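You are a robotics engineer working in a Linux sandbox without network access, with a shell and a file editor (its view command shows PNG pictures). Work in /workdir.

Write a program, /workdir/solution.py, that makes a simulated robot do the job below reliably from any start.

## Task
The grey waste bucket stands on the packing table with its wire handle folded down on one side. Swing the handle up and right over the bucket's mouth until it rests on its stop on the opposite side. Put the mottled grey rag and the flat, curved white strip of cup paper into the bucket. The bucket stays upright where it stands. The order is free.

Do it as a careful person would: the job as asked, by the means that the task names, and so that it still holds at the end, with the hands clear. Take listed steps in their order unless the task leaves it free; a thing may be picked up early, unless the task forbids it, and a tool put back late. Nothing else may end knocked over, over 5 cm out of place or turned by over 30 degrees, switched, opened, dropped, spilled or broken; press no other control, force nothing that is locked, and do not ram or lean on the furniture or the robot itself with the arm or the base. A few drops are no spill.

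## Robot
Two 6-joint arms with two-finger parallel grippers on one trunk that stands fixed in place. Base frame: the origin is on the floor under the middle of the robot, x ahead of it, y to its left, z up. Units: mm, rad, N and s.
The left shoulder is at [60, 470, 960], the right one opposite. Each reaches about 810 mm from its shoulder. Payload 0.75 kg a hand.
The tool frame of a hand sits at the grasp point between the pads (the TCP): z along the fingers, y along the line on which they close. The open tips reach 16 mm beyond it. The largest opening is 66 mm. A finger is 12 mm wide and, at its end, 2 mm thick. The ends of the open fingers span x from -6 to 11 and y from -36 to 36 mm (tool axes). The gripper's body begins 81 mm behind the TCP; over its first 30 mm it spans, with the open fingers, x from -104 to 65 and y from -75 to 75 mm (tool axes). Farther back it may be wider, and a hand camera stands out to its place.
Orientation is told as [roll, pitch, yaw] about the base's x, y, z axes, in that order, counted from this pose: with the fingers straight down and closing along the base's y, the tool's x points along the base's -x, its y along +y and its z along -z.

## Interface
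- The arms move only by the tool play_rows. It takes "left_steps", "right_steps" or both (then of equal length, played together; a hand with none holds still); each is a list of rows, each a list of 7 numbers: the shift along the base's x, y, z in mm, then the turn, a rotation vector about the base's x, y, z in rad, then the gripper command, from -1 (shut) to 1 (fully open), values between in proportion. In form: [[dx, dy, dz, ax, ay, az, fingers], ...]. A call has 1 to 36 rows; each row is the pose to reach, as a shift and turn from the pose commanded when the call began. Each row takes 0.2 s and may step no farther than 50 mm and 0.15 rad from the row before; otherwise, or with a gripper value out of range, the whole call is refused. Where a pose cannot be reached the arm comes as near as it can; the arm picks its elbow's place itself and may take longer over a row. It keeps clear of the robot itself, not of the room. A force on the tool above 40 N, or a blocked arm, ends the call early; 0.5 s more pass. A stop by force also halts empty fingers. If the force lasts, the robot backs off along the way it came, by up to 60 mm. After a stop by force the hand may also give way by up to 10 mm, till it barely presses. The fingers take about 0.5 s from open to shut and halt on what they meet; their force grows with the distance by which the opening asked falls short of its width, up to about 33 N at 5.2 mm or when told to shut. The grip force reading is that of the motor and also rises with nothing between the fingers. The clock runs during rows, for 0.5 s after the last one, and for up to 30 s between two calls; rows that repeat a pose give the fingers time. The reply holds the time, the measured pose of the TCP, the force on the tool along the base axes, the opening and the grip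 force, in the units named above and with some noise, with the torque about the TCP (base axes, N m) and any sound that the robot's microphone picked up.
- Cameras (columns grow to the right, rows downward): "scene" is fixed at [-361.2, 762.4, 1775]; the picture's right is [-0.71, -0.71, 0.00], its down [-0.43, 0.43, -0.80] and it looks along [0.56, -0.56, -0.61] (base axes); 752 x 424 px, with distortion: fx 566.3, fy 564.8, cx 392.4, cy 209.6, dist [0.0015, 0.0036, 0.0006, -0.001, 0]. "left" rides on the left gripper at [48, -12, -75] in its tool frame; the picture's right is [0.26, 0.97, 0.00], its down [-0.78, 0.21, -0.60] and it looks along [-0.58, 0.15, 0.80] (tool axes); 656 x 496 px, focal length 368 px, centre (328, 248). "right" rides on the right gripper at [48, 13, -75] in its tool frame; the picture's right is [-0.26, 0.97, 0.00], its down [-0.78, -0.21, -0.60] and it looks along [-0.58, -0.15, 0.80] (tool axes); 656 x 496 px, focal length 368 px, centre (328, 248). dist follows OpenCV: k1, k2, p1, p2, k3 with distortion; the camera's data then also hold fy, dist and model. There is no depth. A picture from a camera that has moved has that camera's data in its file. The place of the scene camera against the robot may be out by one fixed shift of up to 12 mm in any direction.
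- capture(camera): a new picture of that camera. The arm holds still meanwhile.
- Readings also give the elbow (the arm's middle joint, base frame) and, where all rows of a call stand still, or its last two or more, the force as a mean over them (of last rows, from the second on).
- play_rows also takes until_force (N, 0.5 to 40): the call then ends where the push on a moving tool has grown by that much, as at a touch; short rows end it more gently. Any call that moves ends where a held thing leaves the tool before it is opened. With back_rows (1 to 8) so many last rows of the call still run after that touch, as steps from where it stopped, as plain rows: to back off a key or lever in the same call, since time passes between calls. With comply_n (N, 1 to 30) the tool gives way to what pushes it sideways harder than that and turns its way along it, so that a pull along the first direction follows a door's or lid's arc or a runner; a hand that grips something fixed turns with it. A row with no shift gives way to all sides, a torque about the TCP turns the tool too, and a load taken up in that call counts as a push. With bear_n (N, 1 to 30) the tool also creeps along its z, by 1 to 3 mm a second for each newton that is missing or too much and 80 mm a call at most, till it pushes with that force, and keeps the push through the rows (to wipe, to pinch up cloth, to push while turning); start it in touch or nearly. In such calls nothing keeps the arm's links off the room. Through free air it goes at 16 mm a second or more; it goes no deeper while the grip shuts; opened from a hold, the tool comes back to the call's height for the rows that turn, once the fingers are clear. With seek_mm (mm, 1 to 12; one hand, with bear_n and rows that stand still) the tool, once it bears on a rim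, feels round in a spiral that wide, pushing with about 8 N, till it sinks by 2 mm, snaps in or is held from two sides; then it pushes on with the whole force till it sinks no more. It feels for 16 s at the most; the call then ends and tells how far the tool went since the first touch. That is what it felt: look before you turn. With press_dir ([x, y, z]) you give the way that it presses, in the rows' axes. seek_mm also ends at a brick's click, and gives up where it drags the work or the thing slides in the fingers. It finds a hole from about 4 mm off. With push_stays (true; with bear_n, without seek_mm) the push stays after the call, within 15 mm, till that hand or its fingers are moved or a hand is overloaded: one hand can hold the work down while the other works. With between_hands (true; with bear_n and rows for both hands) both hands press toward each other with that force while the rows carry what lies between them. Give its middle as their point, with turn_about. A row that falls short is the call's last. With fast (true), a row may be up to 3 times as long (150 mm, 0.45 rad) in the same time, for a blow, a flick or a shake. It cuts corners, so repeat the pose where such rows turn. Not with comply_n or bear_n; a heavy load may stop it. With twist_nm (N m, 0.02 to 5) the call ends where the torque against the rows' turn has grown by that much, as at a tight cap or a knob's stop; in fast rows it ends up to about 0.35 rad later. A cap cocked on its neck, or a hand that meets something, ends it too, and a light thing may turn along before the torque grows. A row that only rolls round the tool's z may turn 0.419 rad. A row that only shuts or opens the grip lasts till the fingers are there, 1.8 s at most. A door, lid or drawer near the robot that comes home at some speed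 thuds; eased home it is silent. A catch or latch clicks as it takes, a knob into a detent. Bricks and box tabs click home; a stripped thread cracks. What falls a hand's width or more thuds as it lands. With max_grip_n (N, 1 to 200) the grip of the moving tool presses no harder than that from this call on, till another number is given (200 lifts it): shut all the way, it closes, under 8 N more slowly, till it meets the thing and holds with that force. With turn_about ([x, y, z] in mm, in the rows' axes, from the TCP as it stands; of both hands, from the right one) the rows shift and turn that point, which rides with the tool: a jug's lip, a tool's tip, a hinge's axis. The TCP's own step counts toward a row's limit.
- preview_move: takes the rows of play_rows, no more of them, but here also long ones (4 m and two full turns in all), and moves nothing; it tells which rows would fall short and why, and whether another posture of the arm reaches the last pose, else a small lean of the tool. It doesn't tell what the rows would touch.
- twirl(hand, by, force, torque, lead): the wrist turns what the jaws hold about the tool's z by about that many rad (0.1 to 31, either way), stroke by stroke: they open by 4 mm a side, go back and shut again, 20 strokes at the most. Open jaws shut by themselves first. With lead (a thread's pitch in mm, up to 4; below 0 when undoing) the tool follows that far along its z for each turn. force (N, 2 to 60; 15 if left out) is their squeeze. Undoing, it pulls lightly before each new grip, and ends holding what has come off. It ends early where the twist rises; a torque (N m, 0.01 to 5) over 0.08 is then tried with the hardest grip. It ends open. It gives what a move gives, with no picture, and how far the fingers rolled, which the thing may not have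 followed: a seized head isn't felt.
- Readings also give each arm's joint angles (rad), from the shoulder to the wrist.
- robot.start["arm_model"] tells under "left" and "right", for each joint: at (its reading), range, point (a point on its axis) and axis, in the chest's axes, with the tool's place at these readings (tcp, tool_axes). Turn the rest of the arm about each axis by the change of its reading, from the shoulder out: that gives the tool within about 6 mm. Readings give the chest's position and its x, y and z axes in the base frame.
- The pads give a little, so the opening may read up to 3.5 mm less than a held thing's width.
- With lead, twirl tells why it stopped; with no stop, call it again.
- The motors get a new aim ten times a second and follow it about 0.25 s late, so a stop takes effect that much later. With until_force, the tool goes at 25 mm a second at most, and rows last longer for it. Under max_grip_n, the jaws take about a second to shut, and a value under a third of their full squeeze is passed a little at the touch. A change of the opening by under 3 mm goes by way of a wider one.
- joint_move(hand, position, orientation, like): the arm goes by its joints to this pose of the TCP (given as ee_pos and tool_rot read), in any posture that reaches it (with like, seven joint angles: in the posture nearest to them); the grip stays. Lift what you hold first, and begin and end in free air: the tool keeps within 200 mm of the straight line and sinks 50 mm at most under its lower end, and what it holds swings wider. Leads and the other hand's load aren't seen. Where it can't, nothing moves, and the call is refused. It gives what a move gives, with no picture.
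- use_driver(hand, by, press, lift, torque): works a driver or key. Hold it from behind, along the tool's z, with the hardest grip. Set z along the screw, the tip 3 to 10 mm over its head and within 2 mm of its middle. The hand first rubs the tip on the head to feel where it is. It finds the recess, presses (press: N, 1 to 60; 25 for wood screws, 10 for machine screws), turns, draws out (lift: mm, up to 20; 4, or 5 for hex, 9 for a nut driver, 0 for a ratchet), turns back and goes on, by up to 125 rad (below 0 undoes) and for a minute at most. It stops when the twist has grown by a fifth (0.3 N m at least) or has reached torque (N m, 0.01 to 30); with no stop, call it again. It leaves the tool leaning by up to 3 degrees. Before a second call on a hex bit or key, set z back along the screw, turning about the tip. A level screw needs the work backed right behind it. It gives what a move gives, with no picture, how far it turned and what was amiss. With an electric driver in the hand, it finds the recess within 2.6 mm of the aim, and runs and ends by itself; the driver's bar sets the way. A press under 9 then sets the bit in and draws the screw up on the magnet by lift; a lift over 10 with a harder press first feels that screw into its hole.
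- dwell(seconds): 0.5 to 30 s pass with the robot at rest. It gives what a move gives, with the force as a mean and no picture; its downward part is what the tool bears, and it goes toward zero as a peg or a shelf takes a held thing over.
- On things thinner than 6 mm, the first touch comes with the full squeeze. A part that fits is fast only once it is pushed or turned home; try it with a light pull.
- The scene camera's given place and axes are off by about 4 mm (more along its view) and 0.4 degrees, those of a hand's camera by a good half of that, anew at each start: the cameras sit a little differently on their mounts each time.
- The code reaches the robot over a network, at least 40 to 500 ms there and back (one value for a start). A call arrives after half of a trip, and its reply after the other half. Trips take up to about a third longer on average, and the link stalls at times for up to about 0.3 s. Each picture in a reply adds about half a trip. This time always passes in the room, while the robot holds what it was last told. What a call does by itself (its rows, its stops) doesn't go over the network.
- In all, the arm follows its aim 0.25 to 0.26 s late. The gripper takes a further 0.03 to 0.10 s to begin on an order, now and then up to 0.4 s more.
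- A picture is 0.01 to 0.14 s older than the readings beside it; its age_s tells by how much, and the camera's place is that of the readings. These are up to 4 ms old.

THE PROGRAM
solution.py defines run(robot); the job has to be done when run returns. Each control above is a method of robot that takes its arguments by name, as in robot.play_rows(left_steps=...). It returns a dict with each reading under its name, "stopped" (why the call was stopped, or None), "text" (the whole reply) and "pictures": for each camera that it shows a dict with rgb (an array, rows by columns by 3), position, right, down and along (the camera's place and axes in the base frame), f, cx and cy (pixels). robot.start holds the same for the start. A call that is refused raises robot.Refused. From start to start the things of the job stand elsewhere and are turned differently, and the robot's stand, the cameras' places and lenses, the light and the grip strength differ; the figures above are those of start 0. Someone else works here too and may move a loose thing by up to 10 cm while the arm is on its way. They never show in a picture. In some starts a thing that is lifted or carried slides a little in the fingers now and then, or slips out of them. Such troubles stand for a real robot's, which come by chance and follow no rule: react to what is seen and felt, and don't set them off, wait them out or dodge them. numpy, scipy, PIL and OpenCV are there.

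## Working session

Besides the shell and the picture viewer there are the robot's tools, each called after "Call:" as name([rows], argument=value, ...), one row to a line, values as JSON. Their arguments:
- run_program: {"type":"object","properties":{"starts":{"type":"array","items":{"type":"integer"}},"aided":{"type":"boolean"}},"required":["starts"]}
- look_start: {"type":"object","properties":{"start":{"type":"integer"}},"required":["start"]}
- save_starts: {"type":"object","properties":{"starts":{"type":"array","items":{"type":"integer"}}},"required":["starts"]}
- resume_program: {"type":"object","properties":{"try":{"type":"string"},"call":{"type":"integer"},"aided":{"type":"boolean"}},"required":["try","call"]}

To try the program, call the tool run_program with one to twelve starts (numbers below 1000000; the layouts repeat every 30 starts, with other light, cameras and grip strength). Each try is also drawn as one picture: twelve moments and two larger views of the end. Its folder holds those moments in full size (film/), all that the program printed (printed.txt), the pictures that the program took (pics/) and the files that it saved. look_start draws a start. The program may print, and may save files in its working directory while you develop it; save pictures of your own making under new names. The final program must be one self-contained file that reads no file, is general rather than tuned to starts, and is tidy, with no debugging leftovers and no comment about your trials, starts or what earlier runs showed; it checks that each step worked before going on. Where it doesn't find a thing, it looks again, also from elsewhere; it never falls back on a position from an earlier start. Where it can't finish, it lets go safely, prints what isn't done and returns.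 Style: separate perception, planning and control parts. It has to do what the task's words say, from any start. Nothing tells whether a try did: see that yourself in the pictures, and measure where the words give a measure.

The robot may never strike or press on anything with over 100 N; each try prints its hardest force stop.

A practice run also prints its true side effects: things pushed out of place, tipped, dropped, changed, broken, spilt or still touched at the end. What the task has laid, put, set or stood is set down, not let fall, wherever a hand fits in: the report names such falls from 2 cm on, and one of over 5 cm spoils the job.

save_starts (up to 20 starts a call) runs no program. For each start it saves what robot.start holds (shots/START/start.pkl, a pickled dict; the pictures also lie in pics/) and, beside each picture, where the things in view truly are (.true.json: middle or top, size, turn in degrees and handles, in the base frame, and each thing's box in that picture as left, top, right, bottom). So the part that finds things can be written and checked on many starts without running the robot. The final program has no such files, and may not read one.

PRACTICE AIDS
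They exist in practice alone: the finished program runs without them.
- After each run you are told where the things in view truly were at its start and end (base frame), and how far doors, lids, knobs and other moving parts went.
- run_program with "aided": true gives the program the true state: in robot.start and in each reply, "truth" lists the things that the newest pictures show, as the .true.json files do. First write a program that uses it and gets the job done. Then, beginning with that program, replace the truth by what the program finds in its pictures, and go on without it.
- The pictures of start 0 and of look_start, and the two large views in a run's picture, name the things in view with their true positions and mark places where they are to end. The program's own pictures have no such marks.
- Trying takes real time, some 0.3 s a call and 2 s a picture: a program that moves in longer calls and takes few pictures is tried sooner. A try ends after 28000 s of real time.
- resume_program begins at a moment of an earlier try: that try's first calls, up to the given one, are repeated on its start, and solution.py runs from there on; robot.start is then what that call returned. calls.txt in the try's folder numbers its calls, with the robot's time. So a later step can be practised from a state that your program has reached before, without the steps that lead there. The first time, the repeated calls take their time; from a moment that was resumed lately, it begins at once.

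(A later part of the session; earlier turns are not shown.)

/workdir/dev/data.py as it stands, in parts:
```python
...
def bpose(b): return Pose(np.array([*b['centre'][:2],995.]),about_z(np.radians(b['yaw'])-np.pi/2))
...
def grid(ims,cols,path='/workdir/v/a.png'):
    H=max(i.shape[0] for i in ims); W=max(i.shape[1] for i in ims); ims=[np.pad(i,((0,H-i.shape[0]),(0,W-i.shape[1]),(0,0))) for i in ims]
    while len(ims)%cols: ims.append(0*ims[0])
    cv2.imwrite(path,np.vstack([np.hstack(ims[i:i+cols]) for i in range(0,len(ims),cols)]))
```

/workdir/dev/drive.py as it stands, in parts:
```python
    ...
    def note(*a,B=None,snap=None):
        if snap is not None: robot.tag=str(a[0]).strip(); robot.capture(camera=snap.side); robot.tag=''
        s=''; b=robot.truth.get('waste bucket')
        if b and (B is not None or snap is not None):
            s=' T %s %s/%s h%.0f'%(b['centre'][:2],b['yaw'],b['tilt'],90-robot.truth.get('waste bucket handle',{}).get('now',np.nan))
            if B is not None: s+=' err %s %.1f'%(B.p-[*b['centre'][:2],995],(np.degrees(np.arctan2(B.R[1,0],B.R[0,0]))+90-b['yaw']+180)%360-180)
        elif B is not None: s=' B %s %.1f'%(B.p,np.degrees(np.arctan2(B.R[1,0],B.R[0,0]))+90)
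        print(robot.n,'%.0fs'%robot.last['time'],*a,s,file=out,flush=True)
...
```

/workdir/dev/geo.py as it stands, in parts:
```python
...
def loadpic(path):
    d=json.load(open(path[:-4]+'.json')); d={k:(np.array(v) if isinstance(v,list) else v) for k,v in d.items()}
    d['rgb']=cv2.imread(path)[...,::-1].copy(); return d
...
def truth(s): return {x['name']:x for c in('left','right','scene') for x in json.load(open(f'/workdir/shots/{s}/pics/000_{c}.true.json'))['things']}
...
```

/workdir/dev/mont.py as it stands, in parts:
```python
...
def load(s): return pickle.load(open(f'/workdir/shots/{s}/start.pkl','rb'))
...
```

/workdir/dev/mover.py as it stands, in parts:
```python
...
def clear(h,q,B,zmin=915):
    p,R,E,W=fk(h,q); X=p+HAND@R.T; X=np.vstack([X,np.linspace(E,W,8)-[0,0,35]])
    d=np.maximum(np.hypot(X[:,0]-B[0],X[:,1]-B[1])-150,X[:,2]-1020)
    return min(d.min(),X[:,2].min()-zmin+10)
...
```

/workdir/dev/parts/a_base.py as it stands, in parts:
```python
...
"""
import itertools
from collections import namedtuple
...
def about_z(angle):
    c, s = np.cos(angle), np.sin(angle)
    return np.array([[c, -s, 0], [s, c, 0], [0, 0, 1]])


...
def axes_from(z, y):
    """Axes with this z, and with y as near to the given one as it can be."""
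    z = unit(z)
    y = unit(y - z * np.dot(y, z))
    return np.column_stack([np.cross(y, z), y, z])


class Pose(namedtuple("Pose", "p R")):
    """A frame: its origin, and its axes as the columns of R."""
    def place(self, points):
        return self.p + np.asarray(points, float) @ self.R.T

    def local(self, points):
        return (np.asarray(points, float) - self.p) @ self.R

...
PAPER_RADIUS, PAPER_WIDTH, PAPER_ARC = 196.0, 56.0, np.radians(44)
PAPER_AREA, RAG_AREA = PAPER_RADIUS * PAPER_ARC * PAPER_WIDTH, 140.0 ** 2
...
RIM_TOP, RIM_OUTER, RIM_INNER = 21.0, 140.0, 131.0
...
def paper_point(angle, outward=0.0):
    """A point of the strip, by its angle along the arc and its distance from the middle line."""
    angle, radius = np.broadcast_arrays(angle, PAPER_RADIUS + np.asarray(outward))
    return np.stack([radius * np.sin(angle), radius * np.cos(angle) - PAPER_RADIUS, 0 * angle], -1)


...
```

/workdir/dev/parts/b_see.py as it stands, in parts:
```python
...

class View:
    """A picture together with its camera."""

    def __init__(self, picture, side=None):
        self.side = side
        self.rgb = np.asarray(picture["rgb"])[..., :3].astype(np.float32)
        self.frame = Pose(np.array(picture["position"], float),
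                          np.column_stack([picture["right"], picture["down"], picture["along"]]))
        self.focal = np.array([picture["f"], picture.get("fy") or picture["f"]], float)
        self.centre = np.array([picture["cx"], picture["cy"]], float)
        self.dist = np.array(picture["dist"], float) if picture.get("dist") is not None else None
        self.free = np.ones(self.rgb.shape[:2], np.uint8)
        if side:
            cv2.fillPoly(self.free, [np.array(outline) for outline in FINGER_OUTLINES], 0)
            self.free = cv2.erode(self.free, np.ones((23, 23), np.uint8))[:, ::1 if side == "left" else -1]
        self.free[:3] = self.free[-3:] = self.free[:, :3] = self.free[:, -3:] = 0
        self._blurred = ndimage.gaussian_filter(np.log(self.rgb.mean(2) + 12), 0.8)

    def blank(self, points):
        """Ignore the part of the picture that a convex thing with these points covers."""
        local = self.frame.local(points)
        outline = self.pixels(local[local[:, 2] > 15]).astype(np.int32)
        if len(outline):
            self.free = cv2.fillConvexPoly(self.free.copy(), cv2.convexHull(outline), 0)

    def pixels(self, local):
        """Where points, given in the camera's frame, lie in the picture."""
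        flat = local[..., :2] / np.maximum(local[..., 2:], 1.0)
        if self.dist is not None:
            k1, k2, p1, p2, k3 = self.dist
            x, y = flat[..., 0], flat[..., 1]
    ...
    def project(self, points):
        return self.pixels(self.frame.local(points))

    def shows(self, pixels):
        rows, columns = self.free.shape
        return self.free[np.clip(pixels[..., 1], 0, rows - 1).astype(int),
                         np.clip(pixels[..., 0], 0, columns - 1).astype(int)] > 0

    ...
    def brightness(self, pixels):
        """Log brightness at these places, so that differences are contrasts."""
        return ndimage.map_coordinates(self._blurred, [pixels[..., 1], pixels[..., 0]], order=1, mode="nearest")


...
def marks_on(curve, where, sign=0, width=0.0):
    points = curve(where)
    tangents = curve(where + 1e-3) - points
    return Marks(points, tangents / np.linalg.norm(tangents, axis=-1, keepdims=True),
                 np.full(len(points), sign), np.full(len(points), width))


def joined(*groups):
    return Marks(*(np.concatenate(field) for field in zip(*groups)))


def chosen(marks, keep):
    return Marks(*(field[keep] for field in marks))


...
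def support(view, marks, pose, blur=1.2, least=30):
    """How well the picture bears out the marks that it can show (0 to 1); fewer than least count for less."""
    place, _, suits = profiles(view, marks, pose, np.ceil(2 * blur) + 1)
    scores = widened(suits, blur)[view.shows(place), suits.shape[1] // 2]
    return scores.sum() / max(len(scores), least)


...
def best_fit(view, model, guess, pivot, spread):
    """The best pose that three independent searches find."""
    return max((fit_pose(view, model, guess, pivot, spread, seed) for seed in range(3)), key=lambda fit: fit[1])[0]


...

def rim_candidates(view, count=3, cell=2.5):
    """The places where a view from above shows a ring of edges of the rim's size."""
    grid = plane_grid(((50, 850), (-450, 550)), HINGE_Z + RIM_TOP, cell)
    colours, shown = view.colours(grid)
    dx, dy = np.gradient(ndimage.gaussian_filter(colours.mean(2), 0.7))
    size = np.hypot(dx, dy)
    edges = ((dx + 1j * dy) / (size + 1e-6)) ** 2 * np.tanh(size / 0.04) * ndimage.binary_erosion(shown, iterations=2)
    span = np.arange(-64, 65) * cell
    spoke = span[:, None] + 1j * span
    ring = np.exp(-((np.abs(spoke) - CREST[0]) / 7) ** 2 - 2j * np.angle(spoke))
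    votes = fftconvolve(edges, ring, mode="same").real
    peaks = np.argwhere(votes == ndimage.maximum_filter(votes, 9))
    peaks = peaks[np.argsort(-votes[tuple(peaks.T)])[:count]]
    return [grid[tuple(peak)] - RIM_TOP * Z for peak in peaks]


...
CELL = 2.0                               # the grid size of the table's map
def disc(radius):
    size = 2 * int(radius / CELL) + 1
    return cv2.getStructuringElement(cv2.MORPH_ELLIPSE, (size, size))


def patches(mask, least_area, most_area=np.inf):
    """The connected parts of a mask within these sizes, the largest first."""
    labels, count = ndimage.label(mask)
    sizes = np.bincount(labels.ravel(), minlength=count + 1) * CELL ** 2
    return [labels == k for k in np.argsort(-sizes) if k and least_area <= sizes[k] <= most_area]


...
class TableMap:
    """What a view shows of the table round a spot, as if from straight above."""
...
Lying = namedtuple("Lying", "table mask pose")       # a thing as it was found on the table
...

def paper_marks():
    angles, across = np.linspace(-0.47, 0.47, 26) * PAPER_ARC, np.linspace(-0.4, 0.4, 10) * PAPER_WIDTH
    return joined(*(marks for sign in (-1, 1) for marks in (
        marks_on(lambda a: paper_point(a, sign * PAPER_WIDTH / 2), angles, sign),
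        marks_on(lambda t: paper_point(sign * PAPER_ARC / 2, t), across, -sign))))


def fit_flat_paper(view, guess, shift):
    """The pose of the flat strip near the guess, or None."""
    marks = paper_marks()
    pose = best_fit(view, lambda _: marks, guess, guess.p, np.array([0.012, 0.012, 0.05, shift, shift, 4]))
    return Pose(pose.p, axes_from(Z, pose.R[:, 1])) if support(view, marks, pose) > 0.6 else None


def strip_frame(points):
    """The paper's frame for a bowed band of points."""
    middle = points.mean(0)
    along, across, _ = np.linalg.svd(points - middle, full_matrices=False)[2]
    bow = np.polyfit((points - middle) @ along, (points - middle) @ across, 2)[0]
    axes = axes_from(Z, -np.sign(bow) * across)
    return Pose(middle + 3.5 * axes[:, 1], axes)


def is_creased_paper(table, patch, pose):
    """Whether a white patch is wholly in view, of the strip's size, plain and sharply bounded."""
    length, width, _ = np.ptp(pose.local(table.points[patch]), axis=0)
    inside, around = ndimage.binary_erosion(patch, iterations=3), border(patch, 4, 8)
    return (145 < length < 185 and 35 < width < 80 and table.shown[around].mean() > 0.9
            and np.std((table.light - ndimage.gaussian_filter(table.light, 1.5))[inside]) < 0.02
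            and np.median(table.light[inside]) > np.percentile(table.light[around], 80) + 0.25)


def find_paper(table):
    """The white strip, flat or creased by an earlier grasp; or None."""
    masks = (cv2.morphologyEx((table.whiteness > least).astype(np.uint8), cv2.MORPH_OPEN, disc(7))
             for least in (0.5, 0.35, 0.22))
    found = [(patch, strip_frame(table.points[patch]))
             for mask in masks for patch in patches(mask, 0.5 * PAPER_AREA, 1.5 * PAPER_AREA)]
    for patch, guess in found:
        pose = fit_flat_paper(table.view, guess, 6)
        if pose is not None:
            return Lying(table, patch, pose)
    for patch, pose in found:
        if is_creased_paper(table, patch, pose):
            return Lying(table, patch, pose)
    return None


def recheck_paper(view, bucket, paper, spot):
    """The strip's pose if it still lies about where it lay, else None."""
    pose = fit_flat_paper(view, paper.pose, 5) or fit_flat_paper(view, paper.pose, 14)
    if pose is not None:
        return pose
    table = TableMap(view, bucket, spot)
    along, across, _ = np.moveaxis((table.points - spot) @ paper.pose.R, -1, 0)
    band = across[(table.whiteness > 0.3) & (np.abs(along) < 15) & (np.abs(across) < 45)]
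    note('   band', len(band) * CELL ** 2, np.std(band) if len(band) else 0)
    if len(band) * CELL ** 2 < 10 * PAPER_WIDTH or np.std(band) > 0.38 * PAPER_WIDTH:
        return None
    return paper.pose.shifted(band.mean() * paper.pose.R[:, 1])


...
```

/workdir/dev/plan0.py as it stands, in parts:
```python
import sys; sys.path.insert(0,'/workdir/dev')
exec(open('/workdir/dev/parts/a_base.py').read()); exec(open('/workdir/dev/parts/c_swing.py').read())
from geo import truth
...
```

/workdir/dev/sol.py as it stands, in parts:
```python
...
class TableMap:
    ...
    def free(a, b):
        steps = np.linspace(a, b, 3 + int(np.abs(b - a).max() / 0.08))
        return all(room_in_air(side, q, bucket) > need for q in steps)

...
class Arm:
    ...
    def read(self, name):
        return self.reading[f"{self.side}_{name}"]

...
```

```bash
cd /workdir/dev; cat build.sh stub.py drive.py release.py; ls -t *.py | head -30; grep -l find_paper *.py; ls ../runs | awk -F_ '{print $1}' | uniq -c
```

```text
#!/bin/bash
cd /workdir/dev; python3 - <<'P'
import glob
open('/workdir/dev/sol.py','w').write('\n\n'.join(open(f).read() for f in sorted(glob.glob('/workdir/dev/parts/*.py'))))
P
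import sys
sys.path.insert(0,'/workdir/dev')
from drive import run
"""practice wrapper: logs calls and notes; the truth is only written beside the notes"""
import sol, numpy as np, traceback
from rec import Rec
np.set_printoptions(precision=1,suppress=True,linewidth=170)
def run(robot):
    robot=Rec(robot); out=open('o.txt','w')
    def note(*a,B=None,snap=None):
        if snap is not None: robot.tag=str(a[0]).strip(); robot.capture(camera=snap.side); robot.tag=''
        s=''; b=robot.truth.get('waste bucket')
        if b and (B is not None or snap is not None):
            s=' T %s %s/%s h%.0f'%(b['centre'][:2],b['yaw'],b['tilt'],90-robot.truth.get('waste bucket handle',{}).get('now',np.nan))
            if B is not None: s+=' err %s %.1f'%(B.p-[*b['centre'][:2],995],(np.degrees(np.arctan2(B.R[1,0],B.R[0,0]))+90-b['yaw']+180)%360-180)
        elif B is not None: s=' B %s %.1f'%(B.p,np.degrees(np.arctan2(B.R[1,0],B.R[0,0]))+90)
        print(robot.n,'%.0fs'%robot.last['time'],*a,s,file=out,flush=True)
    sol.note=note; sol.print=lambda *a:(print(*a),note('PRINT',*a))
    try: sol.run(robot)
    except Exception: print(traceback.format_exc()[-700:]); note(traceback.format_exc())
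    finally: robot.save()
import re,subprocess
subprocess.run(['bash','/workdir/dev/build.sh'])
L=[l for l in open('/workdir/dev/sol.py').read().split('\n') if not re.match(r'\s*(note\(|jump = )',l)]
out=[]
for i,l in enumerate(L):
    if 'as setback:' in l:
        ind=len(l)-len(l.lstrip()); body=[]
        for m in L[i+1:]:
            if m.strip() and len(m)-len(m.lstrip())<=ind: break
            body.append(m)
        if not any('setback' in m for m in body): l=l.replace(' as setback','')
    out.append(l)
open('/workdir/solution.py','w').write('\n'.join(out))
release025.py
sol.py
t46.py
t45.py
t44.py
t43.py
exp9.py
exp8.py
exp7.py
t41.py
release020.py
t42.py
t40.py
ends.py
t39.py
exp5.py
t38.py
t37.py
t36.py
exp6.py
t30.py
t35.py
t34.py
t33.py
t32.py
stub.py
release013.py
t31.py
t29.py
t28.py
release013.py
release020.py
release025.py
sol.py
sol011.py
t15.py
t30.py
      1 003
      4 004
      3 005
      3 006
      4 007
     12 008
      2 009
      1 010
      4 011
      3 012
      2 013
      8 014
      1 015
      8 016
      3 017
      3 018
      9 019
     10 020
     11 021
      1 022
      1 023
      1 024
      5 025
     10 026
```

```bash
cd /workdir/dev; cat t30.py; echo ------; cat t15.py; echo -----; cat replay.py rec.py; echo ----; cat ends.py; echo; sed -n 1,274p parts/c_swing.py | grep -n "def \|^[A-Z_]* =" ; nproc; free -g | head -2
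```

```text
from data import *
import sol,os
sol.note=lambda *a,**k:None
runs=[r for r in sorted(os.listdir('/workdir/runs')) if r[:3] in('009','010','011','012') and os.path.exists(f'/workdir/runs/{r}/log.pkl')]
for run in runs:
    for s in shots(run):
        v=View(s['pic'],s['side'])
        if s['B'] is None or v.frame.p[2]<1150 or v.frame.R[2,2]>-0.3: continue
        g=s['tool'].R@GAZE[s['side']]
        spot=v.frame.p+g*(750-v.frame.p[2])/g[2]
        if not(200<spot[0]<560 and abs(spot[1])<470): continue
        t=TableMap(v,s['B'],spot)
        pc=s['truth'].get('paper cup blank',{}).get('centre',[0,0,0])
        f=find_paper(t)
        if f: print(run[2:],s['n'],f.pose.p[:2]-pc[:2],pc[2],'%.0f'%np.degrees(np.arctan2(f.pose.R[1,1],f.pose.R[0,1])))
------
from data import *
import time
runs=sorted(r.split('/')[-1] for r in glob.glob('/workdir/runs/008*')); ims=[]
for run in runs:
    s=run[-2:]; D=shots(run); cal={h:Calibration(h) for h in SIDES}
    for d in D:
        if d['tag'][:4]=='over':
            v=View(d['pic'],d['side']); G,_=fit_bucket(v,d['B'],np.pi,doubt(.04,6),pivot=d['tool'].p); d['q']=None
    log={l['n']:l for l in pickle.load(open(f'/workdir/runs/{run}/log.pkl','rb'))}
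    def view(d):
        h=d['side']; q=nearest_posture(h,d['tool'],np.delete(log[d['n']]['last'][h+'_joint angles'],2)*JOINT_SIGN[h]); v=View(d['pic'],h); T=tool_pose(h,q+cal[h].offsets); v.frame=T@(d['tool'].inverse()@v.frame); return v,q,T
    for d in D:
        if d['tag']=='over0':
            v,q,T=view(d); G=search_bucket(v); cal[d['side']].note_level(q,T.inverse()@G,995)
    for h,find,other,re,name in(('left',find_paper,find_rag,recheck_paper,'paper cup blank'),('right',find_rag,find_paper,recheck_rag,'cotton rag')):
        d,n=[d for d in D if d['side']==h and d['tag'] in('survey','near')]; t=time.time(); B=D[-1]['B']
        tb=TableMap(view(d)[0],B,(320,240 if h=='left' else -240)); f=find(tb); c=np.array(D[-1]['truth'][name]['centre'])
        if f is None: s+=' | NONE'; continue
        r=re(view(n)[0],B,f,f.pose.p); s+=' | err %s area %d grain %.3f other %s re %s'%(f.pose.p-c,f.mask.sum()*4,np.median(tb.grain[ndimage.binary_erosion(f.mask,iterations=3)]),other(tb) is not None,None if r is None else r.p-c)
        cd=tb.clutter_distance(f.mask); im=np.dstack([(np.clip(np.exp(tb.light),0,255)*tb.shown).astype(np.uint8)]*3); im[cd==0]=(0,0,255); im[f.mask,1]=255; ims.append(im[::-1,::-1][::2,::2])
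    print(s)
grid(ims,8)
-----
import sys,pickle,importlib,numpy as np
from multiprocessing import Pool
import geo
class Replay:
    class Refused(Exception): pass
    def __init__(s,run):
        s.log=[l for l in pickle.load(open(f'/workdir/runs/{run}/log.pkl','rb')) if not l['tag']]; s.i=0
        s.start=geo.start(int(run.split('start')[1])%30)
    def __getattr__(s,name):
        def g(**k):
            l=s.log[s.i]; s.i+=1; assert l['call']==name,(l['call'],name,l['n']); s.cur=l; return l['rep']
        return g
def go(run):
    sol=importlib.import_module(sys.argv[1]); sol.note=lambda *a,**k:None; sol.print=lambda *a:None
    r=Replay(run); out=[]
    if not hasattr(sol,'_add'): sol._add=sol.Calibration.add
    def add(self,side,q,seen):
        b=r.cur['truth']['waste bucket']; out.append(dict(run=run,n=r.cur['n'],side=side,q=q,p=seen.p,R=seen.R,c=b['centre'],yaw=b['yaw'],who=sys._getframe(2).f_code.co_name+'/'+sys._getframe(3).f_code.co_name)); sol._add(self,side,q,seen)
    sol.Calibration.add=add
    try: sol.run(r)
    except AssertionError as e: print(run,e)
    return out
if __name__=='__main__':
    with Pool(2) as p: R=p.map(go,sys.argv[3:])
    pickle.dump(sum(R,[]),open(sys.argv[2],'wb')); print([len(x) for x in R])
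import pickle, numpy as np
class Rec:
    """wraps the robot, records replies, keeps the truth"""
    def __init__(s,r):
        s._r=r; s.start=r.start; s.Refused=r.Refused; s.truth={}; s.log=[]; s.last=r.start; s.tag=''; s._note(r.start); s.n=0
    def _note(s,rep):
        for t in rep.get('truth',[]) or []: s.truth[t['name']]=t
        s.fresh={t['name']:t for t in rep.get('truth',[]) or []}
    def __getattr__(s,name):
        f=getattr(s._r,name)
        def g(**k):
            rep=f(**k); s._note(rep); s.n+=1
            if 'left_ee_pos' in rep: s.last=rep
            s.log.append(dict(n=s.n,call=name,args=k,tag=s.tag,rep=dict(rep),last={a:b for a,b in s.last.items() if a not in('pictures','truth')},truth=dict(s.truth)))
            return rep
        return g
    def save(s): pickle.dump(s.log,open('log.pkl','wb'))
----
import glob,cv2,numpy as np,sys
ims=[]
for d in sorted(glob.glob(f'/workdir/runs/{sys.argv[1]}_start*')):
    f=sorted(glob.glob(d+'/pics/*.png'))[-1]
    im=cv2.imread(f)[120:480,120:560]; im=cv2.resize(im,(330,270)); cv2.putText(im,d.split('start')[-1],(5,25),0,0.8,(0,255,255),2); ims.append(im)
while len(ims)%4: ims.append(ims[0]*0)
cv2.imwrite('/workdir/v/a.png',np.vstack([np.hstack(ims[i:i+4]) for i in range(0,len(ims),4)]))

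7:CLUTTER_TOP = 905.0                      # cup stacks and the robot's own platform end below this
9:HAND = np.vstack([HAND_BODY, finger_points(FULL_OPENING)])
12:def arm_points(side, q):
18:def room_to_bucket(points, bucket, top_radius=HANDLE_REACH):
25:def room_to_wall(points, bucket):
33:def room_to_sealer(points):
38:def room_in_air(side, q, bucket):
47:def route(side, start, goal, bucket):
51:    def free(a, b):
66:def nearest_posture(side, pose, near):
70:def track(side, poses, q):
82:def ease(path):
87:def plan_look(side, spot, distance, bucket, near, tried=(), least_lean=0.0):
106:RAMP = np.radians(26)
109:UNDER_WIRE = ((147, -35), (144, -27), (142, -19))
110:PAST_RIM = ((141, -13), (141, -7), (141, -1), (141, 5), (141, 11), (140.5, 17), (139.5, 23), (135, 29))
111:DOWN_TO_STOP = ((120, 43), (129, 36), (138, 29), (147, 25), (165, 27))
112:CARRY = np.radians(np.r_[24:70:2, 70:139:3])
118:    def __init__(self, bearing, heading, lower, ramp):
126:    def spot(self, radius, height):
129:    def pose(self, radius, height):
136:    def __init__(self, hinge, along, veer, ramp):
143:    def carry(self, swing):
148:        def by_angle(degrees, values):
161:    def outline(self):
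168:def plan_swings(bucket):
195:APPROACH = 185.0                         # the hand comes in and leaves along its fingers by this much
198:def rag_holds(rag):
207:def paper_holds(paper):
214:def backed(pose, distance):
218:def plan_pick(side, holds, lying, bucket):
243:def room_inside(side, q, bucket):
248:def plan_stow(side, bucket, near, hang, stray):
2
               total        used        free      shared  buff/cache   available
Mem:               3           0           3           0           0           3
```

```bash
cd /workdir; python3 - <<'E'
import numpy as np
from PIL import Image
np.set_printoptions(linewidth=200)
a=np.array(Image.open('runs/026_start329/pics/094_left.png').convert('RGB'))
print(a[335,290:390:3].T)
print(a[300,290:390:3].T)
a=np.array(Image.open('runs/026_start329/pics/112_left.png').convert('RGB'))
print(a[100,200:420:7].T)
E
cat runs/026_start329/pics/112_left.json; ls shots | head -50 | tr '\n' ' '; find runs -name log.pkl | wc -l
```

```text
[[255 254 255 255 246 243 250 255 255 254 247 255 254 255 255 255 254 253 255 254 255 255 255 254 255 228 228 226 225 225 224 219 218 218]
 [255 254 255 255 248 246 252 255 255 255 249 255 254 255 255 254 254 254 255 254 254 255 255 254 255 230 230 227 226 225 225 219 219 218]
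 [255 255 255 255 246 244 250 255 255 253 247 255 254 255 255 255 254 254 255 255 254 255 255 254 255 225 226 224 222 223 222 217 215 214]]
[[255 255 254 255 255 252 255 255 255 254 255 255 253 255 254 254 255 255 255 255 255 255 254 253 255 255 254 255 212 212 215 216 215 215]
 [255 255 255 255 255 253 255 255 255 254 255 255 254 255 255 254 255 255 255 255 255 255 254 253 255 255 254 255 213 213 216 216 217 215]
 [255 255 254 255 255 253 255 255 255 253 255 255 252 255 254 255 255 255 255 255 254 255 255 254 255 255 254 255 208 209 212 212 212 210]]
[[228 232 237 238 238 236 226 218 218 226 223 208 209 255 255 255 255 255 255 255 255 255 254 254 211 219 229 240 245 237 234 230]
 [229 233 238 240 240 238 227 219 217 227 225 208 209 255 254 255 255 255 255 255 255 255 254 254 210 219 230 240 246 238 234 231]
 [225 230 236 237 237 236 223 215 213 224 221 201 205 255 254 255 255 254 255 255 255 255 254 253 206 216 227 239 245 235 233 228]]
{"position": [323.0, 192.8, 1033.8], "right": [-0.8091, -0.5862, -0.0404], "down": [-0.4929, 0.6395, 0.59], "along": [-0.32, 0.4972, -0.8064], "f": 367.5, "cx": 328.0, "cy": 248.0, "age_s": 0.03}0 1 10 11 12 13 14 15 16 17 18 19 2 20 21 22 23 24 25 26 27 28 29 3 4 5 6 7 8 9 64
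```

```bash
cd /workdir/dev; cat data.py; cat geo.py | head -60; ls ../shots/29 ../shots/29/pics; python3 -c "
import json;print([ (t['name'],t.get('centre')) for t in json.load(open('/workdir/shots/29/pics/000_scene.true.json'))][:6])" ; sed -n 1,103p parts/c_swing.py; sed -n 190,274p parts/c_swing.py
```

```text
from sol import *
import pickle,glob
np.set_printoptions(precision=1,suppress=True,linewidth=170)
def bpose(b): return Pose(np.array([*b['centre'][:2],995.]),about_z(np.radians(b['yaw'])-np.pi/2))
def rpose(l,h): return Pose(np.array(l[h+'_ee_pos'],float),Rotation.from_euler('xyz',l[h+'_tool_rot']).as_matrix()@DOWN)
def shots(run):
    out=[]
    for l in pickle.load(open(f'/workdir/runs/{run}/log.pkl','rb')):
        if 'call' in l:
            if l['call']!='capture' or l['args']['camera']=='scene': continue
            h=l['args']['camera']; pic=l['rep']['pictures'][h]; tool=rpose(l['last'],h)
        else: h=l['h']; pic=l['pic']; tool=Pose(*l['pose'])
        T=l['truth']; now=T.get('waste bucket handle',{}).get('now',93)
        out.append(dict(run=run,tag=l['tag'],side=h,pic=pic,tool=tool,B=bpose(T['waste bucket']) if 'waste bucket' in T else None,swing=np.radians(90-now),truth=T,n=l.get('n')))
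    return out
def ring(r,z,a): return np.stack([r*np.cos(a),r*np.sin(a),z+0*a],-1)
def draw(v,curves,sc=1.0,gam=.7,text=''):
    im=cv2.resize((255*(v.rgb[...,::-1]/255)**gam).astype(np.uint8),None,fx=sc,fy=sc,interpolation=cv2.INTER_CUBIC)
    for P,col in curves:
        for u in v.project(P):
            if np.abs(u).max()<2000: cv2.circle(im,tuple(np.round(((u+.5)*sc-.5)*8).astype(int)),8,col,-1,cv2.LINE_AA,3)
    cv2.putText(im,text,(4,16),0,.5,(0,255,255)); return im
def grid(ims,cols,path='/workdir/v/a.png'):
    H=max(i.shape[0] for i in ims); W=max(i.shape[1] for i in ims); ims=[np.pad(i,((0,H-i.shape[0]),(0,W-i.shape[1]),(0,0))) for i in ims]
    while len(ims)%cols: ims.append(0*ims[0])
    cv2.imwrite(path,np.vstack([np.hstack(ims[i:i+cols]) for i in range(0,len(ims),cols)]))
import numpy as np, cv2, json, pickle
from lib0 import *
def loadpic(path):
    d=json.load(open(path[:-4]+'.json')); d={k:(np.array(v) if isinstance(v,list) else v) for k,v in d.items()}
    d['rgb']=cv2.imread(path)[...,::-1].copy(); return d
def camR(p): return np.column_stack([p['right'],p['down'],p['along']])
def proj(p,X):
    q=(np.atleast_2d(X)-p['position'])@camR(p); x=q[:,0]/q[:,2]; y=q[:,1]/q[:,2]
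    if 'dist' in p:
        k1,k2,p1,p2,k3=p['dist']; r=x*x+y*y; s=1+k1*r+k2*r*r+k3*r**3
        x,y=x*s+2*p1*x*y+p2*(r+2*x*x), y*s+p1*(r+2*y*y)+2*p2*x*y
    return np.column_stack([p['f']*x+p['cx'],p.get('fy',p['f'])*y+p['cy']])
def ray(p,uv):
    uv=np.atleast_2d(uv).astype(float)
    d=np.column_stack([(uv[:,0]-p['cx'])/p['f'],(uv[:,1]-p['cy'])/p.get('fy',p['f']),np.ones(len(uv))])
    return d@camR(p).T
def hit(p,uv,z):
    d=ray(p,uv); return p['position']+d*((z-p['position'][2])/d[:,2])[:,None]
def truth(s): return {x['name']:x for c in('left','right','scene') for x in json.load(open(f'/workdir/shots/{s}/pics/000_{c}.true.json'))['things']}
def start(s): return pickle.load(open(f'/workdir/shots/{s}/start.pkl','rb'))
../shots/29:
pics
start.pkl

../shots/29/pics:
000_left.json
000_left.png
000_left.true.json
000_right.json
000_right.png
000_right.true.json
000_scene.json
000_scene.png
000_scene.true.json
# =============================================================================
# Planning
# =============================================================================

# ---- free moves -------------------------------------------------------------

CLUTTER_TOP = 905.0                      # cup stacks and the robot's own platform end below this
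SEALER_CORNER, SEALER_TOP = (440.0, 235.0), 995.0    # the sealer's lever stands beyond this x and y
HAND = np.vstack([HAND_BODY, finger_points(FULL_OPENING)])


def arm_points(side, q):
    """Points on the hand and on the underside of the forearm."""
    elbow, wrist, tool = arm_chain(side, q)
    return np.vstack([tool.place(HAND), np.linspace(elbow, wrist, 8) - 40 * Z])


def room_to_bucket(points, bucket, top_radius=HANDLE_REACH):
    """How far the points stay from the bucket, taken as solid."""
    local = bucket.local(points)
    radius = np.interp(local[..., 2], (TABLE_Z - HINGE_Z, -50, -25), (FLOOR[0] + 2, RIM_INNER, top_radius))
    return np.maximum(np.hypot(local[..., 0], local[..., 1]) - radius, local[..., 2] - RIM_TOP).min(-1)


def room_to_wall(points, bucket):
    """How far the points stay from the hollow bucket's wall, floor and handle."""
    local = bucket.local(points)
    radius, height = np.hypot(local[:, 0], local[:, 1]), local[:, 2]
    inner = np.interp(height, (FLOOR[1], 0), (FLOOR[0], RIM_INNER - 4))
    return min(np.max([inner - radius, radius - HANDLE_REACH, height - RIM_TOP], axis=0).min(), height.min() - FLOOR[1])


def room_to_sealer(points):
    return np.max([SEALER_CORNER[0] - points[:, 0], SEALER_CORNER[1] - points[:, 1],
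                   points[:, 2] - SEALER_TOP], axis=0).min()


def room_in_air(side, q, bucket):
    """How far the arm stays from all that stands on the table; the bucket may be anywhere if it is None."""
    points = arm_points(side, q)
    if bucket is None:
        return points[:, 2].min() - HINGE_Z - RIM_TOP
    return min(room_to_bucket(points, bucket), room_to_sealer(points),
               points[:, 2].min() - CLUTTER_TOP)


def route(side, start, goal, bucket):
    """Postures that lead from start to goal through free air, or None."""
    need = min(25.0, room_in_air(side, start, bucket) - 3, room_in_air(side, goal, bucket) - 3)

    def free(a, b):
        steps = np.linspace(a, b, 3 + int(np.abs(b - a).max() / 0.08))
        return all(room_in_air(side, q, bucket) > need for q in steps)

    if free(start, goal):
        return [goal]
    rng = np.random.default_rng(0)
    for attempt in range(400):
        via = (start + goal) / 2 + rng.normal(size=6) * (0.1 + attempt / 300) - [0, 0.25, 0, 0, 0, 0]
        if joint_room(via) > 0.1 and abs(via[4]) > 0.2 and room_in_air(side, via, bucket) > 25 \
                and free(start, via) and free(via, goal):
            return [via, goal]
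    return None


def nearest_posture(side, pose, near):
    return min(postures(side, pose), key=lambda q: np.abs(q - near).max(), default=None)


def track(side, poses, q):
    """The postures through these poses from q on, or None if the arm cannot follow them."""
    path = []
    for pose in poses:
        following = nearest_posture(side, pose, q)
        if following is None or np.abs(following - q).max() > 0.9:
            return None
        q = following
        path.append(q)


def ease(path):
    """How far a path stays from joint limits, a straight wrist and a straight elbow."""
    return min(min(map(joint_room, path)), np.abs(path[:, 4]).min() - 0.1, path[:, 2].min() - 0.4)


def plan_look(side, spot, distance, bucket, near, tried=(), least_lean=0.0):
    """A posture from which the hand's camera looks down on the spot, unlike those tried; or None."""
    away = spot - SHOULDER[side]
    heading = np.arctan2(away[1], away[0])
    frame, found = axes_from(GAZE[side], Y).T, []
    for lean, roll in itertools.product(np.arange(least_lean, 0.85, 0.07), np.arange(0, 6.2, np.pi / 10)):
        sight = np.sin(lean) * level(heading) - np.cos(lean) * Z
        axes = axes_from(sight, level(heading + roll)) @ frame
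        for q in postures(side, Pose(spot - distance * sight - axes @ EYE[side], axes)):
            if q[4] > 0 and ease(q[None]) > 0.15 and room_in_air(side, q, bucket) > 45:
                likeness = sum(max(0, 1.1 - np.abs(q - other).max()) for other in tried)
                found.append((lean + 0.03 * np.abs(q - near).sum() + likeness, q))
    return min(found, key=lambda choice: choice[0])[1] if found else None


# ---- the swing of the handle ------------------------------------------------
# The open fingers serve as a loose fork round the wire, so that the arm cannot


# ---- picking from the table -------------------------------------------------
# A hold is (spot on the table, heading of the line on which the fingers close, cost).

APPROACH = 185.0                         # the hand comes in and leaves along its fingers by this much


def rag_holds(rag):
    depth = cv2.distanceTransform(ndimage.binary_fill_holes(rag.mask).astype(np.uint8), cv2.DIST_L2, 5) * CELL
    spots, depth = rag.table.points[::6, ::6], depth[::6, ::6]
    usable = depth >= min(16, 0.6 * depth.max())
    costs = 0.35 * np.linalg.norm(spots - rag.pose.p, axis=-1) + 1.5 * np.maximum(0, 30 - depth)
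    return [(spot, heading, cost)
            for spot, cost in zip(spots[usable], costs[usable]) for heading in np.arange(0, 6.2, np.pi / 8)]


def paper_holds(paper):
    """The fingers must close across the strip, where they catch its edges and fold it."""
    across = np.arctan2(paper.pose.R[1, 1], paper.pose.R[0, 1])
    return [(paper.pose.place(paper_point(angle)), across - angle + flip, 50 * abs(angle) + 150 * angle ** 2)
            for angle in np.linspace(-0.3, 0.3, 11) for flip in (0, np.pi)]


def backed(pose, distance):
    return pose.shifted(-distance * pose.R[:, 2])


def plan_pick(side, holds, lying, bucket):
    """The tool pose, tips on the table, that keeps farthest from all else; with the posture above it. Or None."""
    clutter = lying.table.clutter_distance(lying.mask)
    swept = np.vstack([HAND - [0, 0, back] for back in (0, 60, 120)])
    choices = []
    for (spot, heading, cost), tilt in itertools.product(holds, 0.225 * np.arange(-3, 4)):
        axes = about_z(heading - np.pi / 2) @ about_y(tilt) @ DOWN
        lowest = max(TIP_X, key=lambda x: -x * axes[2, 0]) if tilt else np.mean(TIP_X)
        pose = Pose(spot - axes @ [lowest, 0, TIP_Z], axes)
        points = pose.place(swept)
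        low = points[points[:, 2] < CLUTTER_TOP + 15]
        room = min(ndimage.map_coordinates(clutter, lying.table.cells(low).T, order=0, mode="nearest").min(),
                   low[:, 0].min() - PLATFORM_EDGE, room_to_bucket(points, bucket), room_to_sealer(points) + 15)
        if room > 12 and pose.place(HAND_BODY)[:, 2].min() > TABLE_Z + 25:
            choices.append((min(room, 50) - cost - 45 * abs(tilt) + 3 * axes[1, 1], pose))
    for _, pose in sorted(choices, key=lambda choice: -choice[0]):
        for q in postures(side, backed(pose, APPROACH)):
            path = track(side, [backed(pose, back) for back in (APPROACH, 90, 0)], q)
            if q[4] > 0 and path is not None and ease(path) > 0.12 and room_in_air(side, q, bucket) > 10:
                return pose, q
    return None


# ---- laying a thing into the bucket -----------------------------------------

def room_inside(side, q, bucket):
    elbow, wrist, tool = arm_chain(side, q)
    return min(room_to_wall(tool.place(HAND), bucket), room_to_wall(np.linspace(elbow, wrist, 12), bucket) - 38)


def plan_stow(side, bucket, near, hang, stray):
    """Tool poses from above the mouth down to the deepest safe one, with the first posture; or None.

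    The thing hangs down by hang, and may be let go up to stray off the bucket's axis.
    """
    away = bucket.p - SHOULDER[side]
    heading = np.arctan2(away[1], away[0])
    entry_height, found = RIM_TOP + hang + 15, []
    for tilt, roll, short in itertools.product(np.arange(0, 1.1, 0.13), np.arange(-2.8, 2.9, 0.35),
                                               np.linspace(-0.6, 1, 5) * stray):
        axes = about_z(heading) @ about_y(-tilt) @ DOWN @ about_z(roll)
        if abs(axes[2, 1]) > 0.55:                       # the thing would stay on the lower finger
            continue
        entry = Pose(bucket.p + entry_height * Z - stray * level(heading), axes)
        q = nearest_posture(side, entry, near)
        if q is None or q[4] < 0 or ease(q[None]) < 0.1:
            continue
        poses, last = [entry], q
        for height in np.arange(RIM_TOP + 60, FLOOR[1] + 0.6 * hang, -12):
            pose = Pose(bucket.p + height * Z - short * level(heading), axes)
            last = nearest_posture(side, pose, last)
            if last is None or ease(last[None]) < 0.1 or room_inside(side, last, bucket) < 24:
                break
            poses.append(pose)
        if len(poses) > 1:
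            found.append((poses[-1].p[2] + 0.3 * abs(short) + 25 * tilt + 4 * np.abs(q - near).sum(), poses, q))
    return min(found, key=lambda choice: choice[0])[1:] if found else NoneTraceback (most recent call last):
  File "<string>", line 2, in <module>
    import json;print([ (t['name'],t.get('centre')) for t in json.load(open('/workdir/shots/29/pics/000_scene.true.json'))][:6])
                         ~^^^^^^^^
TypeError: string indices must be integers, not 'str'
```

```bash
cd /workdir/dev; cp -r parts parts025; python3 - <<'E'
p='parts/b_see.py'; s=open(p).read()

# 1. a view with stretched highlights
s=s.replace('''        self.free[:3] = self.free[-3:] = self.free[:, :3] = self.free[:, -3:] = 0
        self._blurred = ndimage.gaussian_filter(np.log(self.rgb.mean(2) + 12), 0.8)
''','''        self.free[:3] = self.free[-3:] = self.free[:, :3] = self.free[:, -3:] = 0
        self._blurred = log_brightness(self.rgb)

    def unglared(self):
        """This view with its highlights spread out, so that white still stands out where the table gleams."""
        view = copy.copy(self)
        view.rgb = self.rgb * (266 / (266 - self.rgb)) ** 0.35
        view._blurred = log_brightness(view.rgb)
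        return view

    def burnt_out(self, points):
        """Whether the picture is pure white at these points."""
        pixels = self.project(points)
        return self.shows(pixels) & (self.brightness(pixels) > np.log(248 + 12))
''')
s=s.replace('''class View:
    """A picture together''','''def log_brightness(rgb):
    return ndimage.gaussian_filter(np.log(rgb.mean(2) + 12), 0.8)


class View:
    """A picture together''')

old=s[s.index('def paper_marks():'):s.index('def strip_frame(points):')]
new='''def paper_marks():
    angles, across = np.linspace(-0.47, 0.47, 26) * PAPER_ARC, np.linspace(-0.4, 0.4, 10) * PAPER_WIDTH
    return joined(*(marks for sign in (-1, 1) for marks in (
        marks_on(lambda a: paper_point(a, sign * PAPER_WIDTH / 2), angles, sign),
        marks_on(lambda t: paper_point(sign * PAPER_ARC / 2, t), across, -sign))))


def inward(marks):
    """For marks on a level outline, the directions toward its bright side."""
    return marks.signs[:, None] * np.cross(marks.tangents, Z)


def flat_paper_candidates(table, count=3):
    """The poses at which the table shows most of the flat strip's outline."""
    colours, _ = table.view.unglared().colours(table.points)
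    dx, dy = np.gradient(ndimage.gaussian_filter(colours.mean(2), 0.8))
    size = np.hypot(dx, dy)
    edges = (dx + 1j * dy) / (size + 1e-6) * np.tanh(size / 0.06) ** 2 * ndimage.binary_erosion(table.shown, iterations=2)
    edges, marks = ndimage.gaussian_filter(edges, 1.0), paper_marks()
    headings, votes = np.radians(np.arange(0, 360, 5)), []
    for heading in headings:
        rows, columns, _ = np.rint(marks.points @ about_z(heading).T / CELL).astype(int).T
        outline = np.zeros((101, 101), complex)
        outline[50 - rows, 50 - columns] = inward(marks) @ about_z(heading).T @ [1, -1j, 0]
        votes.append(fftconvolve(edges, outline, mode="same").real)
    best, heading = np.max(votes, axis=0), headings[np.argmax(votes, axis=0)]
    return [Pose(table.points[peak], about_z(heading[peak])) for peak in highest_peaks(best, 25, count)]


def fit_flat_paper(view, guess, shift):
    """The pose of the flat strip near the guess, or None. Edges that are lost in glare do not count."""
    marks, unglared = paper_marks(), view.unglared()
    pose = best_fit(unglared, lambda _: marks, guess, guess.p, np.array([0.012, 0.012, 0.05, shift, shift, 4]))
    lost = view.burnt_out(pose.place(marks.points - 4 * inward(marks)))
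    note('   flat %.2f lost %d' % (support(unglared, chosen(marks, ~lost), pose), lost.sum()))
    return Pose(pose.p, axes_from(Z, pose.R[:, 1])) if support(unglared, chosen(marks, ~lost), pose) > 0.6 else None


'''
s=s.replace(old,new)

old=s[s.index('def find_paper(table):'):s.index('def recheck_paper(')]
new='''def find_paper(table):
    """The white strip, flat or creased by an earlier grasp; or None."""
    for guess in flat_paper_candidates(table):
        pose = fit_flat_paper(table.view, guess, 4)
        if pose is not None:
            return Lying(table, paper_footprint(table, pose), pose)
    for least in (0.5, 0.35, 0.22):
        mask = cv2.morphologyEx((table.whiteness > least).astype(np.uint8), cv2.MORPH_OPEN, disc(7))
        for patch in patches(mask, 0.5 * PAPER_AREA, 1.5 * PAPER_AREA):
            pose = strip_frame(table.points[patch])
            if is_creased_paper(table, patch, pose):
                return Lying(table, patch, pose)
    return None


'''
s=s.replace(old,new)
s=s.replace('''def strip_frame(points):''','''def paper_footprint(table, pose):
    """The cells under the flat strip."""
    x, y, _ = np.moveaxis(pose.local(table.points) + PAPER_RADIUS * Y, -1, 0)
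    return (np.abs(np.hypot(x, y) - PAPER_RADIUS) < PAPER_WIDTH / 2) & (np.abs(np.arctan2(x, y)) < PAPER_ARC / 2)


def strip_frame(points):''')
s=s.replace('''    votes = fftconvolve(edges, ring, mode="same").real
    peaks = np.argwhere(votes == ndimage.maximum_filter(votes, 9))
    peaks = peaks[np.argsort(-votes[tuple(peaks.T)])[:count]]
    return [grid[tuple(peak)] - RIM_TOP * Z for peak in peaks]
''','''    votes = fftconvolve(edges, ring, mode="same").real
    return [grid[peak] - RIM_TOP * Z for peak in highest_peaks(votes, 9, count)]
''')
s=s.replace('''def rim_candidates(''','''def highest_peaks(votes, size, count):
    peaks = map(tuple, np.argwhere(votes == ndimage.maximum_filter(votes, size)))
    return sorted(peaks, key=lambda peak: -votes[peak])[:count]


def rim_candidates(''')
open(p,'w').write(s)
p='parts/a_base.py'; s=open(p).read(); s=s.replace('import itertools','import copy\nimport itertools'); open(p,'w').write(s)
E
bash build.sh
cat > t47.py <<'E'
import sys,glob,time,numpy as np,geo,sol,release025 as old
from data import bpose
np.set_printoptions(precision=0,suppress=True,linewidth=170)
N=[]; sol.note=lambda *a,**k:N.append(a[0].strip())
def views(run):
    T=geo.truth(int(run.split('start')[1])%30); B=bpose(T['waste bucket'])
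    for f in sorted(glob.glob(f'/workdir/runs/{run}/pics/*_[lr]*.png')):
        side=f[:-4].split('_')[-1]; pic=geo.loadpic(f)
        if pic['position'][2]<1150 or pic['along'][2]>-0.3: continue
        spot=geo.hit(pic,[328,330],750)[0]
        if not(200<spot[0]<560 and abs(spot[1])<470): continue
        yield f.split('/')[-1][:-4],pic,side,spot,B,T
if __name__=='__main__':
  for run in sys.argv[1:]:
    for n,pic,side,spot,B,T in views(run):
        pc=np.array(T['paper cup blank']['centre']); N.clear(); t=time.time()
        f=sol.find_paper(sol.TableMap(sol.View(pic,side),B,spot)); t=time.time()-t
        o=old.find_paper(old.TableMap(old.View(pic,side),B,spot))
        print(run[2:],n,'new',f and f.pose.p[:2]-pc[:2],'old',o and o.pose.p[:2]-pc[:2],N,'%.1fs'%t)
E
python3 t47.py 026_start329
```

```text
6_start329 002_left new [38. 15.] old None ['flat 0.92 lost 0'] 0.6s
6_start329 005_left new None old None ['flat 0.48 lost 1', 'flat 0.26 lost 0', 'flat 0.40 lost 17'] 0.8s
6_start329 009_right new None old None ['flat 0.30 lost 0', 'flat 0.41 lost 0', 'flat 0.51 lost 0'] 0.7s
6_start329 012_right new None old None ['flat 0.50 lost 0', 'flat 0.35 lost 0', 'flat 0.40 lost 0'] 0.9s
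6_start329 054_left new [28. 13.] old None ['flat 0.96 lost 0'] 0.7s
6_start329 058_right new None old None ['flat 0.41 lost 0', 'flat 0.39 lost 0', 'flat 0.29 lost 0'] 1.0s
6_start329 091_left new None old None ['flat 0.41 lost 5', 'flat 0.54 lost 1', 'flat 0.27 lost 4'] 0.9s
6_start329 094_left new [32. 20.] old None ['flat 0.82 lost 7'] 0.7s
6_start329 097_right new None old None ['flat 0.41 lost 0', 'flat 0.41 lost 0', 'flat 0.31 lost 0'] 0.8s
6_start329 101_left new [35. -2.] old None ['flat 0.84 lost 1'] 0.6s
6_start329 105_right new None old None ['flat 0.14 lost 0', 'flat 0.59 lost 0', 'flat 0.11 lost 0'] 0.7s
6_start329 117_left new None old None ['flat 0.44 lost 5', 'flat 0.55 lost 1', 'flat 0.28 lost 4'] 0.8s
6_start329 121_right new None old None ['flat 0.48 lost 0', 'flat 0.36 lost 0', 'flat 0.34 lost 0'] 0.9s
6_start329 124_left new [28. 13.] old [28. 12.] ['flat 0.97 lost 0'] 0.6s
6_start329 127_left new [30. -7.] old None ['flat 0.82 lost 1'] 0.7s
6_start329 131_left new None old None ['flat 0.30 lost 0', 'flat 0.50 lost 20', 'flat 0.35 lost 16'] 0.8s
6_start329 135_right new None old None ['flat 0.60 lost 0', 'flat 0.14 lost 0', 'flat 0.11 lost 0'] 0.7s
6_start329 137_right new None old None ['flat 0.47 lost 0', 'flat 0.50 lost 0', 'flat 0.40 lost 0'] 0.8s
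6_start329 139_right new None old None ['flat 0.40 lost 0', 'flat 0.55 lost 0', 'flat 0.35 lost 0'] 1.0s
6_start329 141_right new None old None ['flat 0.34 lost 0', 'flat 0.25 lost 0', 'flat 0.33 lost 0'] 0.8s
```

```bash
cd /workdir/dev; cat > t48.py <<'E'
from t47 import *
from sol import *
import pickle,os
from multiprocessing import Pool
def feats(view,pose):
    marks,u=paper_marks(),view.unglared()
    lost=view.burnt_out(pose.place(marks.points-4*inward(marks)))
    a,t=np.meshgrid(np.linspace(-.45,.45,30)*PAPER_ARC,np.linspace(-.4,.4,10)*PAPER_WIDTH)
    px=view.project(pose.place(paper_point(a,t))); sh=view.shows(px); L=view.brightness(px); U=u.brightness(px)
    po=view.project(pose.place(marks.points-5*inward(marks))); so=view.shows(po)
    return dict(sup=support(u,chosen(marks,~lost),pose),raw=support(view,marks,pose),lost=lost.sum(),shown=sh.mean(),L=L,U=U,sh=sh,Lo=view.brightness(po),Uo=u.brightness(po),so=so)
def go(run):
    out=[]
    for n,pic,side,spot,B,T in views(run):
        pc=np.array(T['paper cup blank']['centre']); v=View(pic,side); tb=TableMap(v,B,spot)
        o=old.find_paper(old.TableMap(old.View(pic,side),B,spot))
        for k,g in enumerate(flat_paper_candidates(tb)):
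            marks=paper_marks(); pose=best_fit(v.unglared(),lambda _:marks,g,g.p,np.array([0.012,0.012,0.05,4,4,4]))
            out.append(dict(run=run,n=n,k=k,err=pose.p[:2]-pc[:2],head=np.degrees(np.arctan2(pose.R[1,1],pose.R[0,1])),old=None if o is None else np.linalg.norm(o.pose.p-pose.p),p=pose.p,R=pose.R,**feats(v,pose)))
    return out
if __name__=='__main__':
    runs=[r for r in sorted(os.listdir('/workdir/runs')) if r[:3] in('008','014','016','019','020','021','026')]
    with Pool(2) as p: R=sum(p.map(go,runs,1),[])
    pickle.dump(R,open('t48.pkl','wb')); print(len(R))
E
time OMP_NUM_THREADS=1 OPENBLAS_NUM_THREADS=1 python3 t48.py
```

```text
1914
real	6m19.840s
user	11m47.167s
sys	0m29.631s
```

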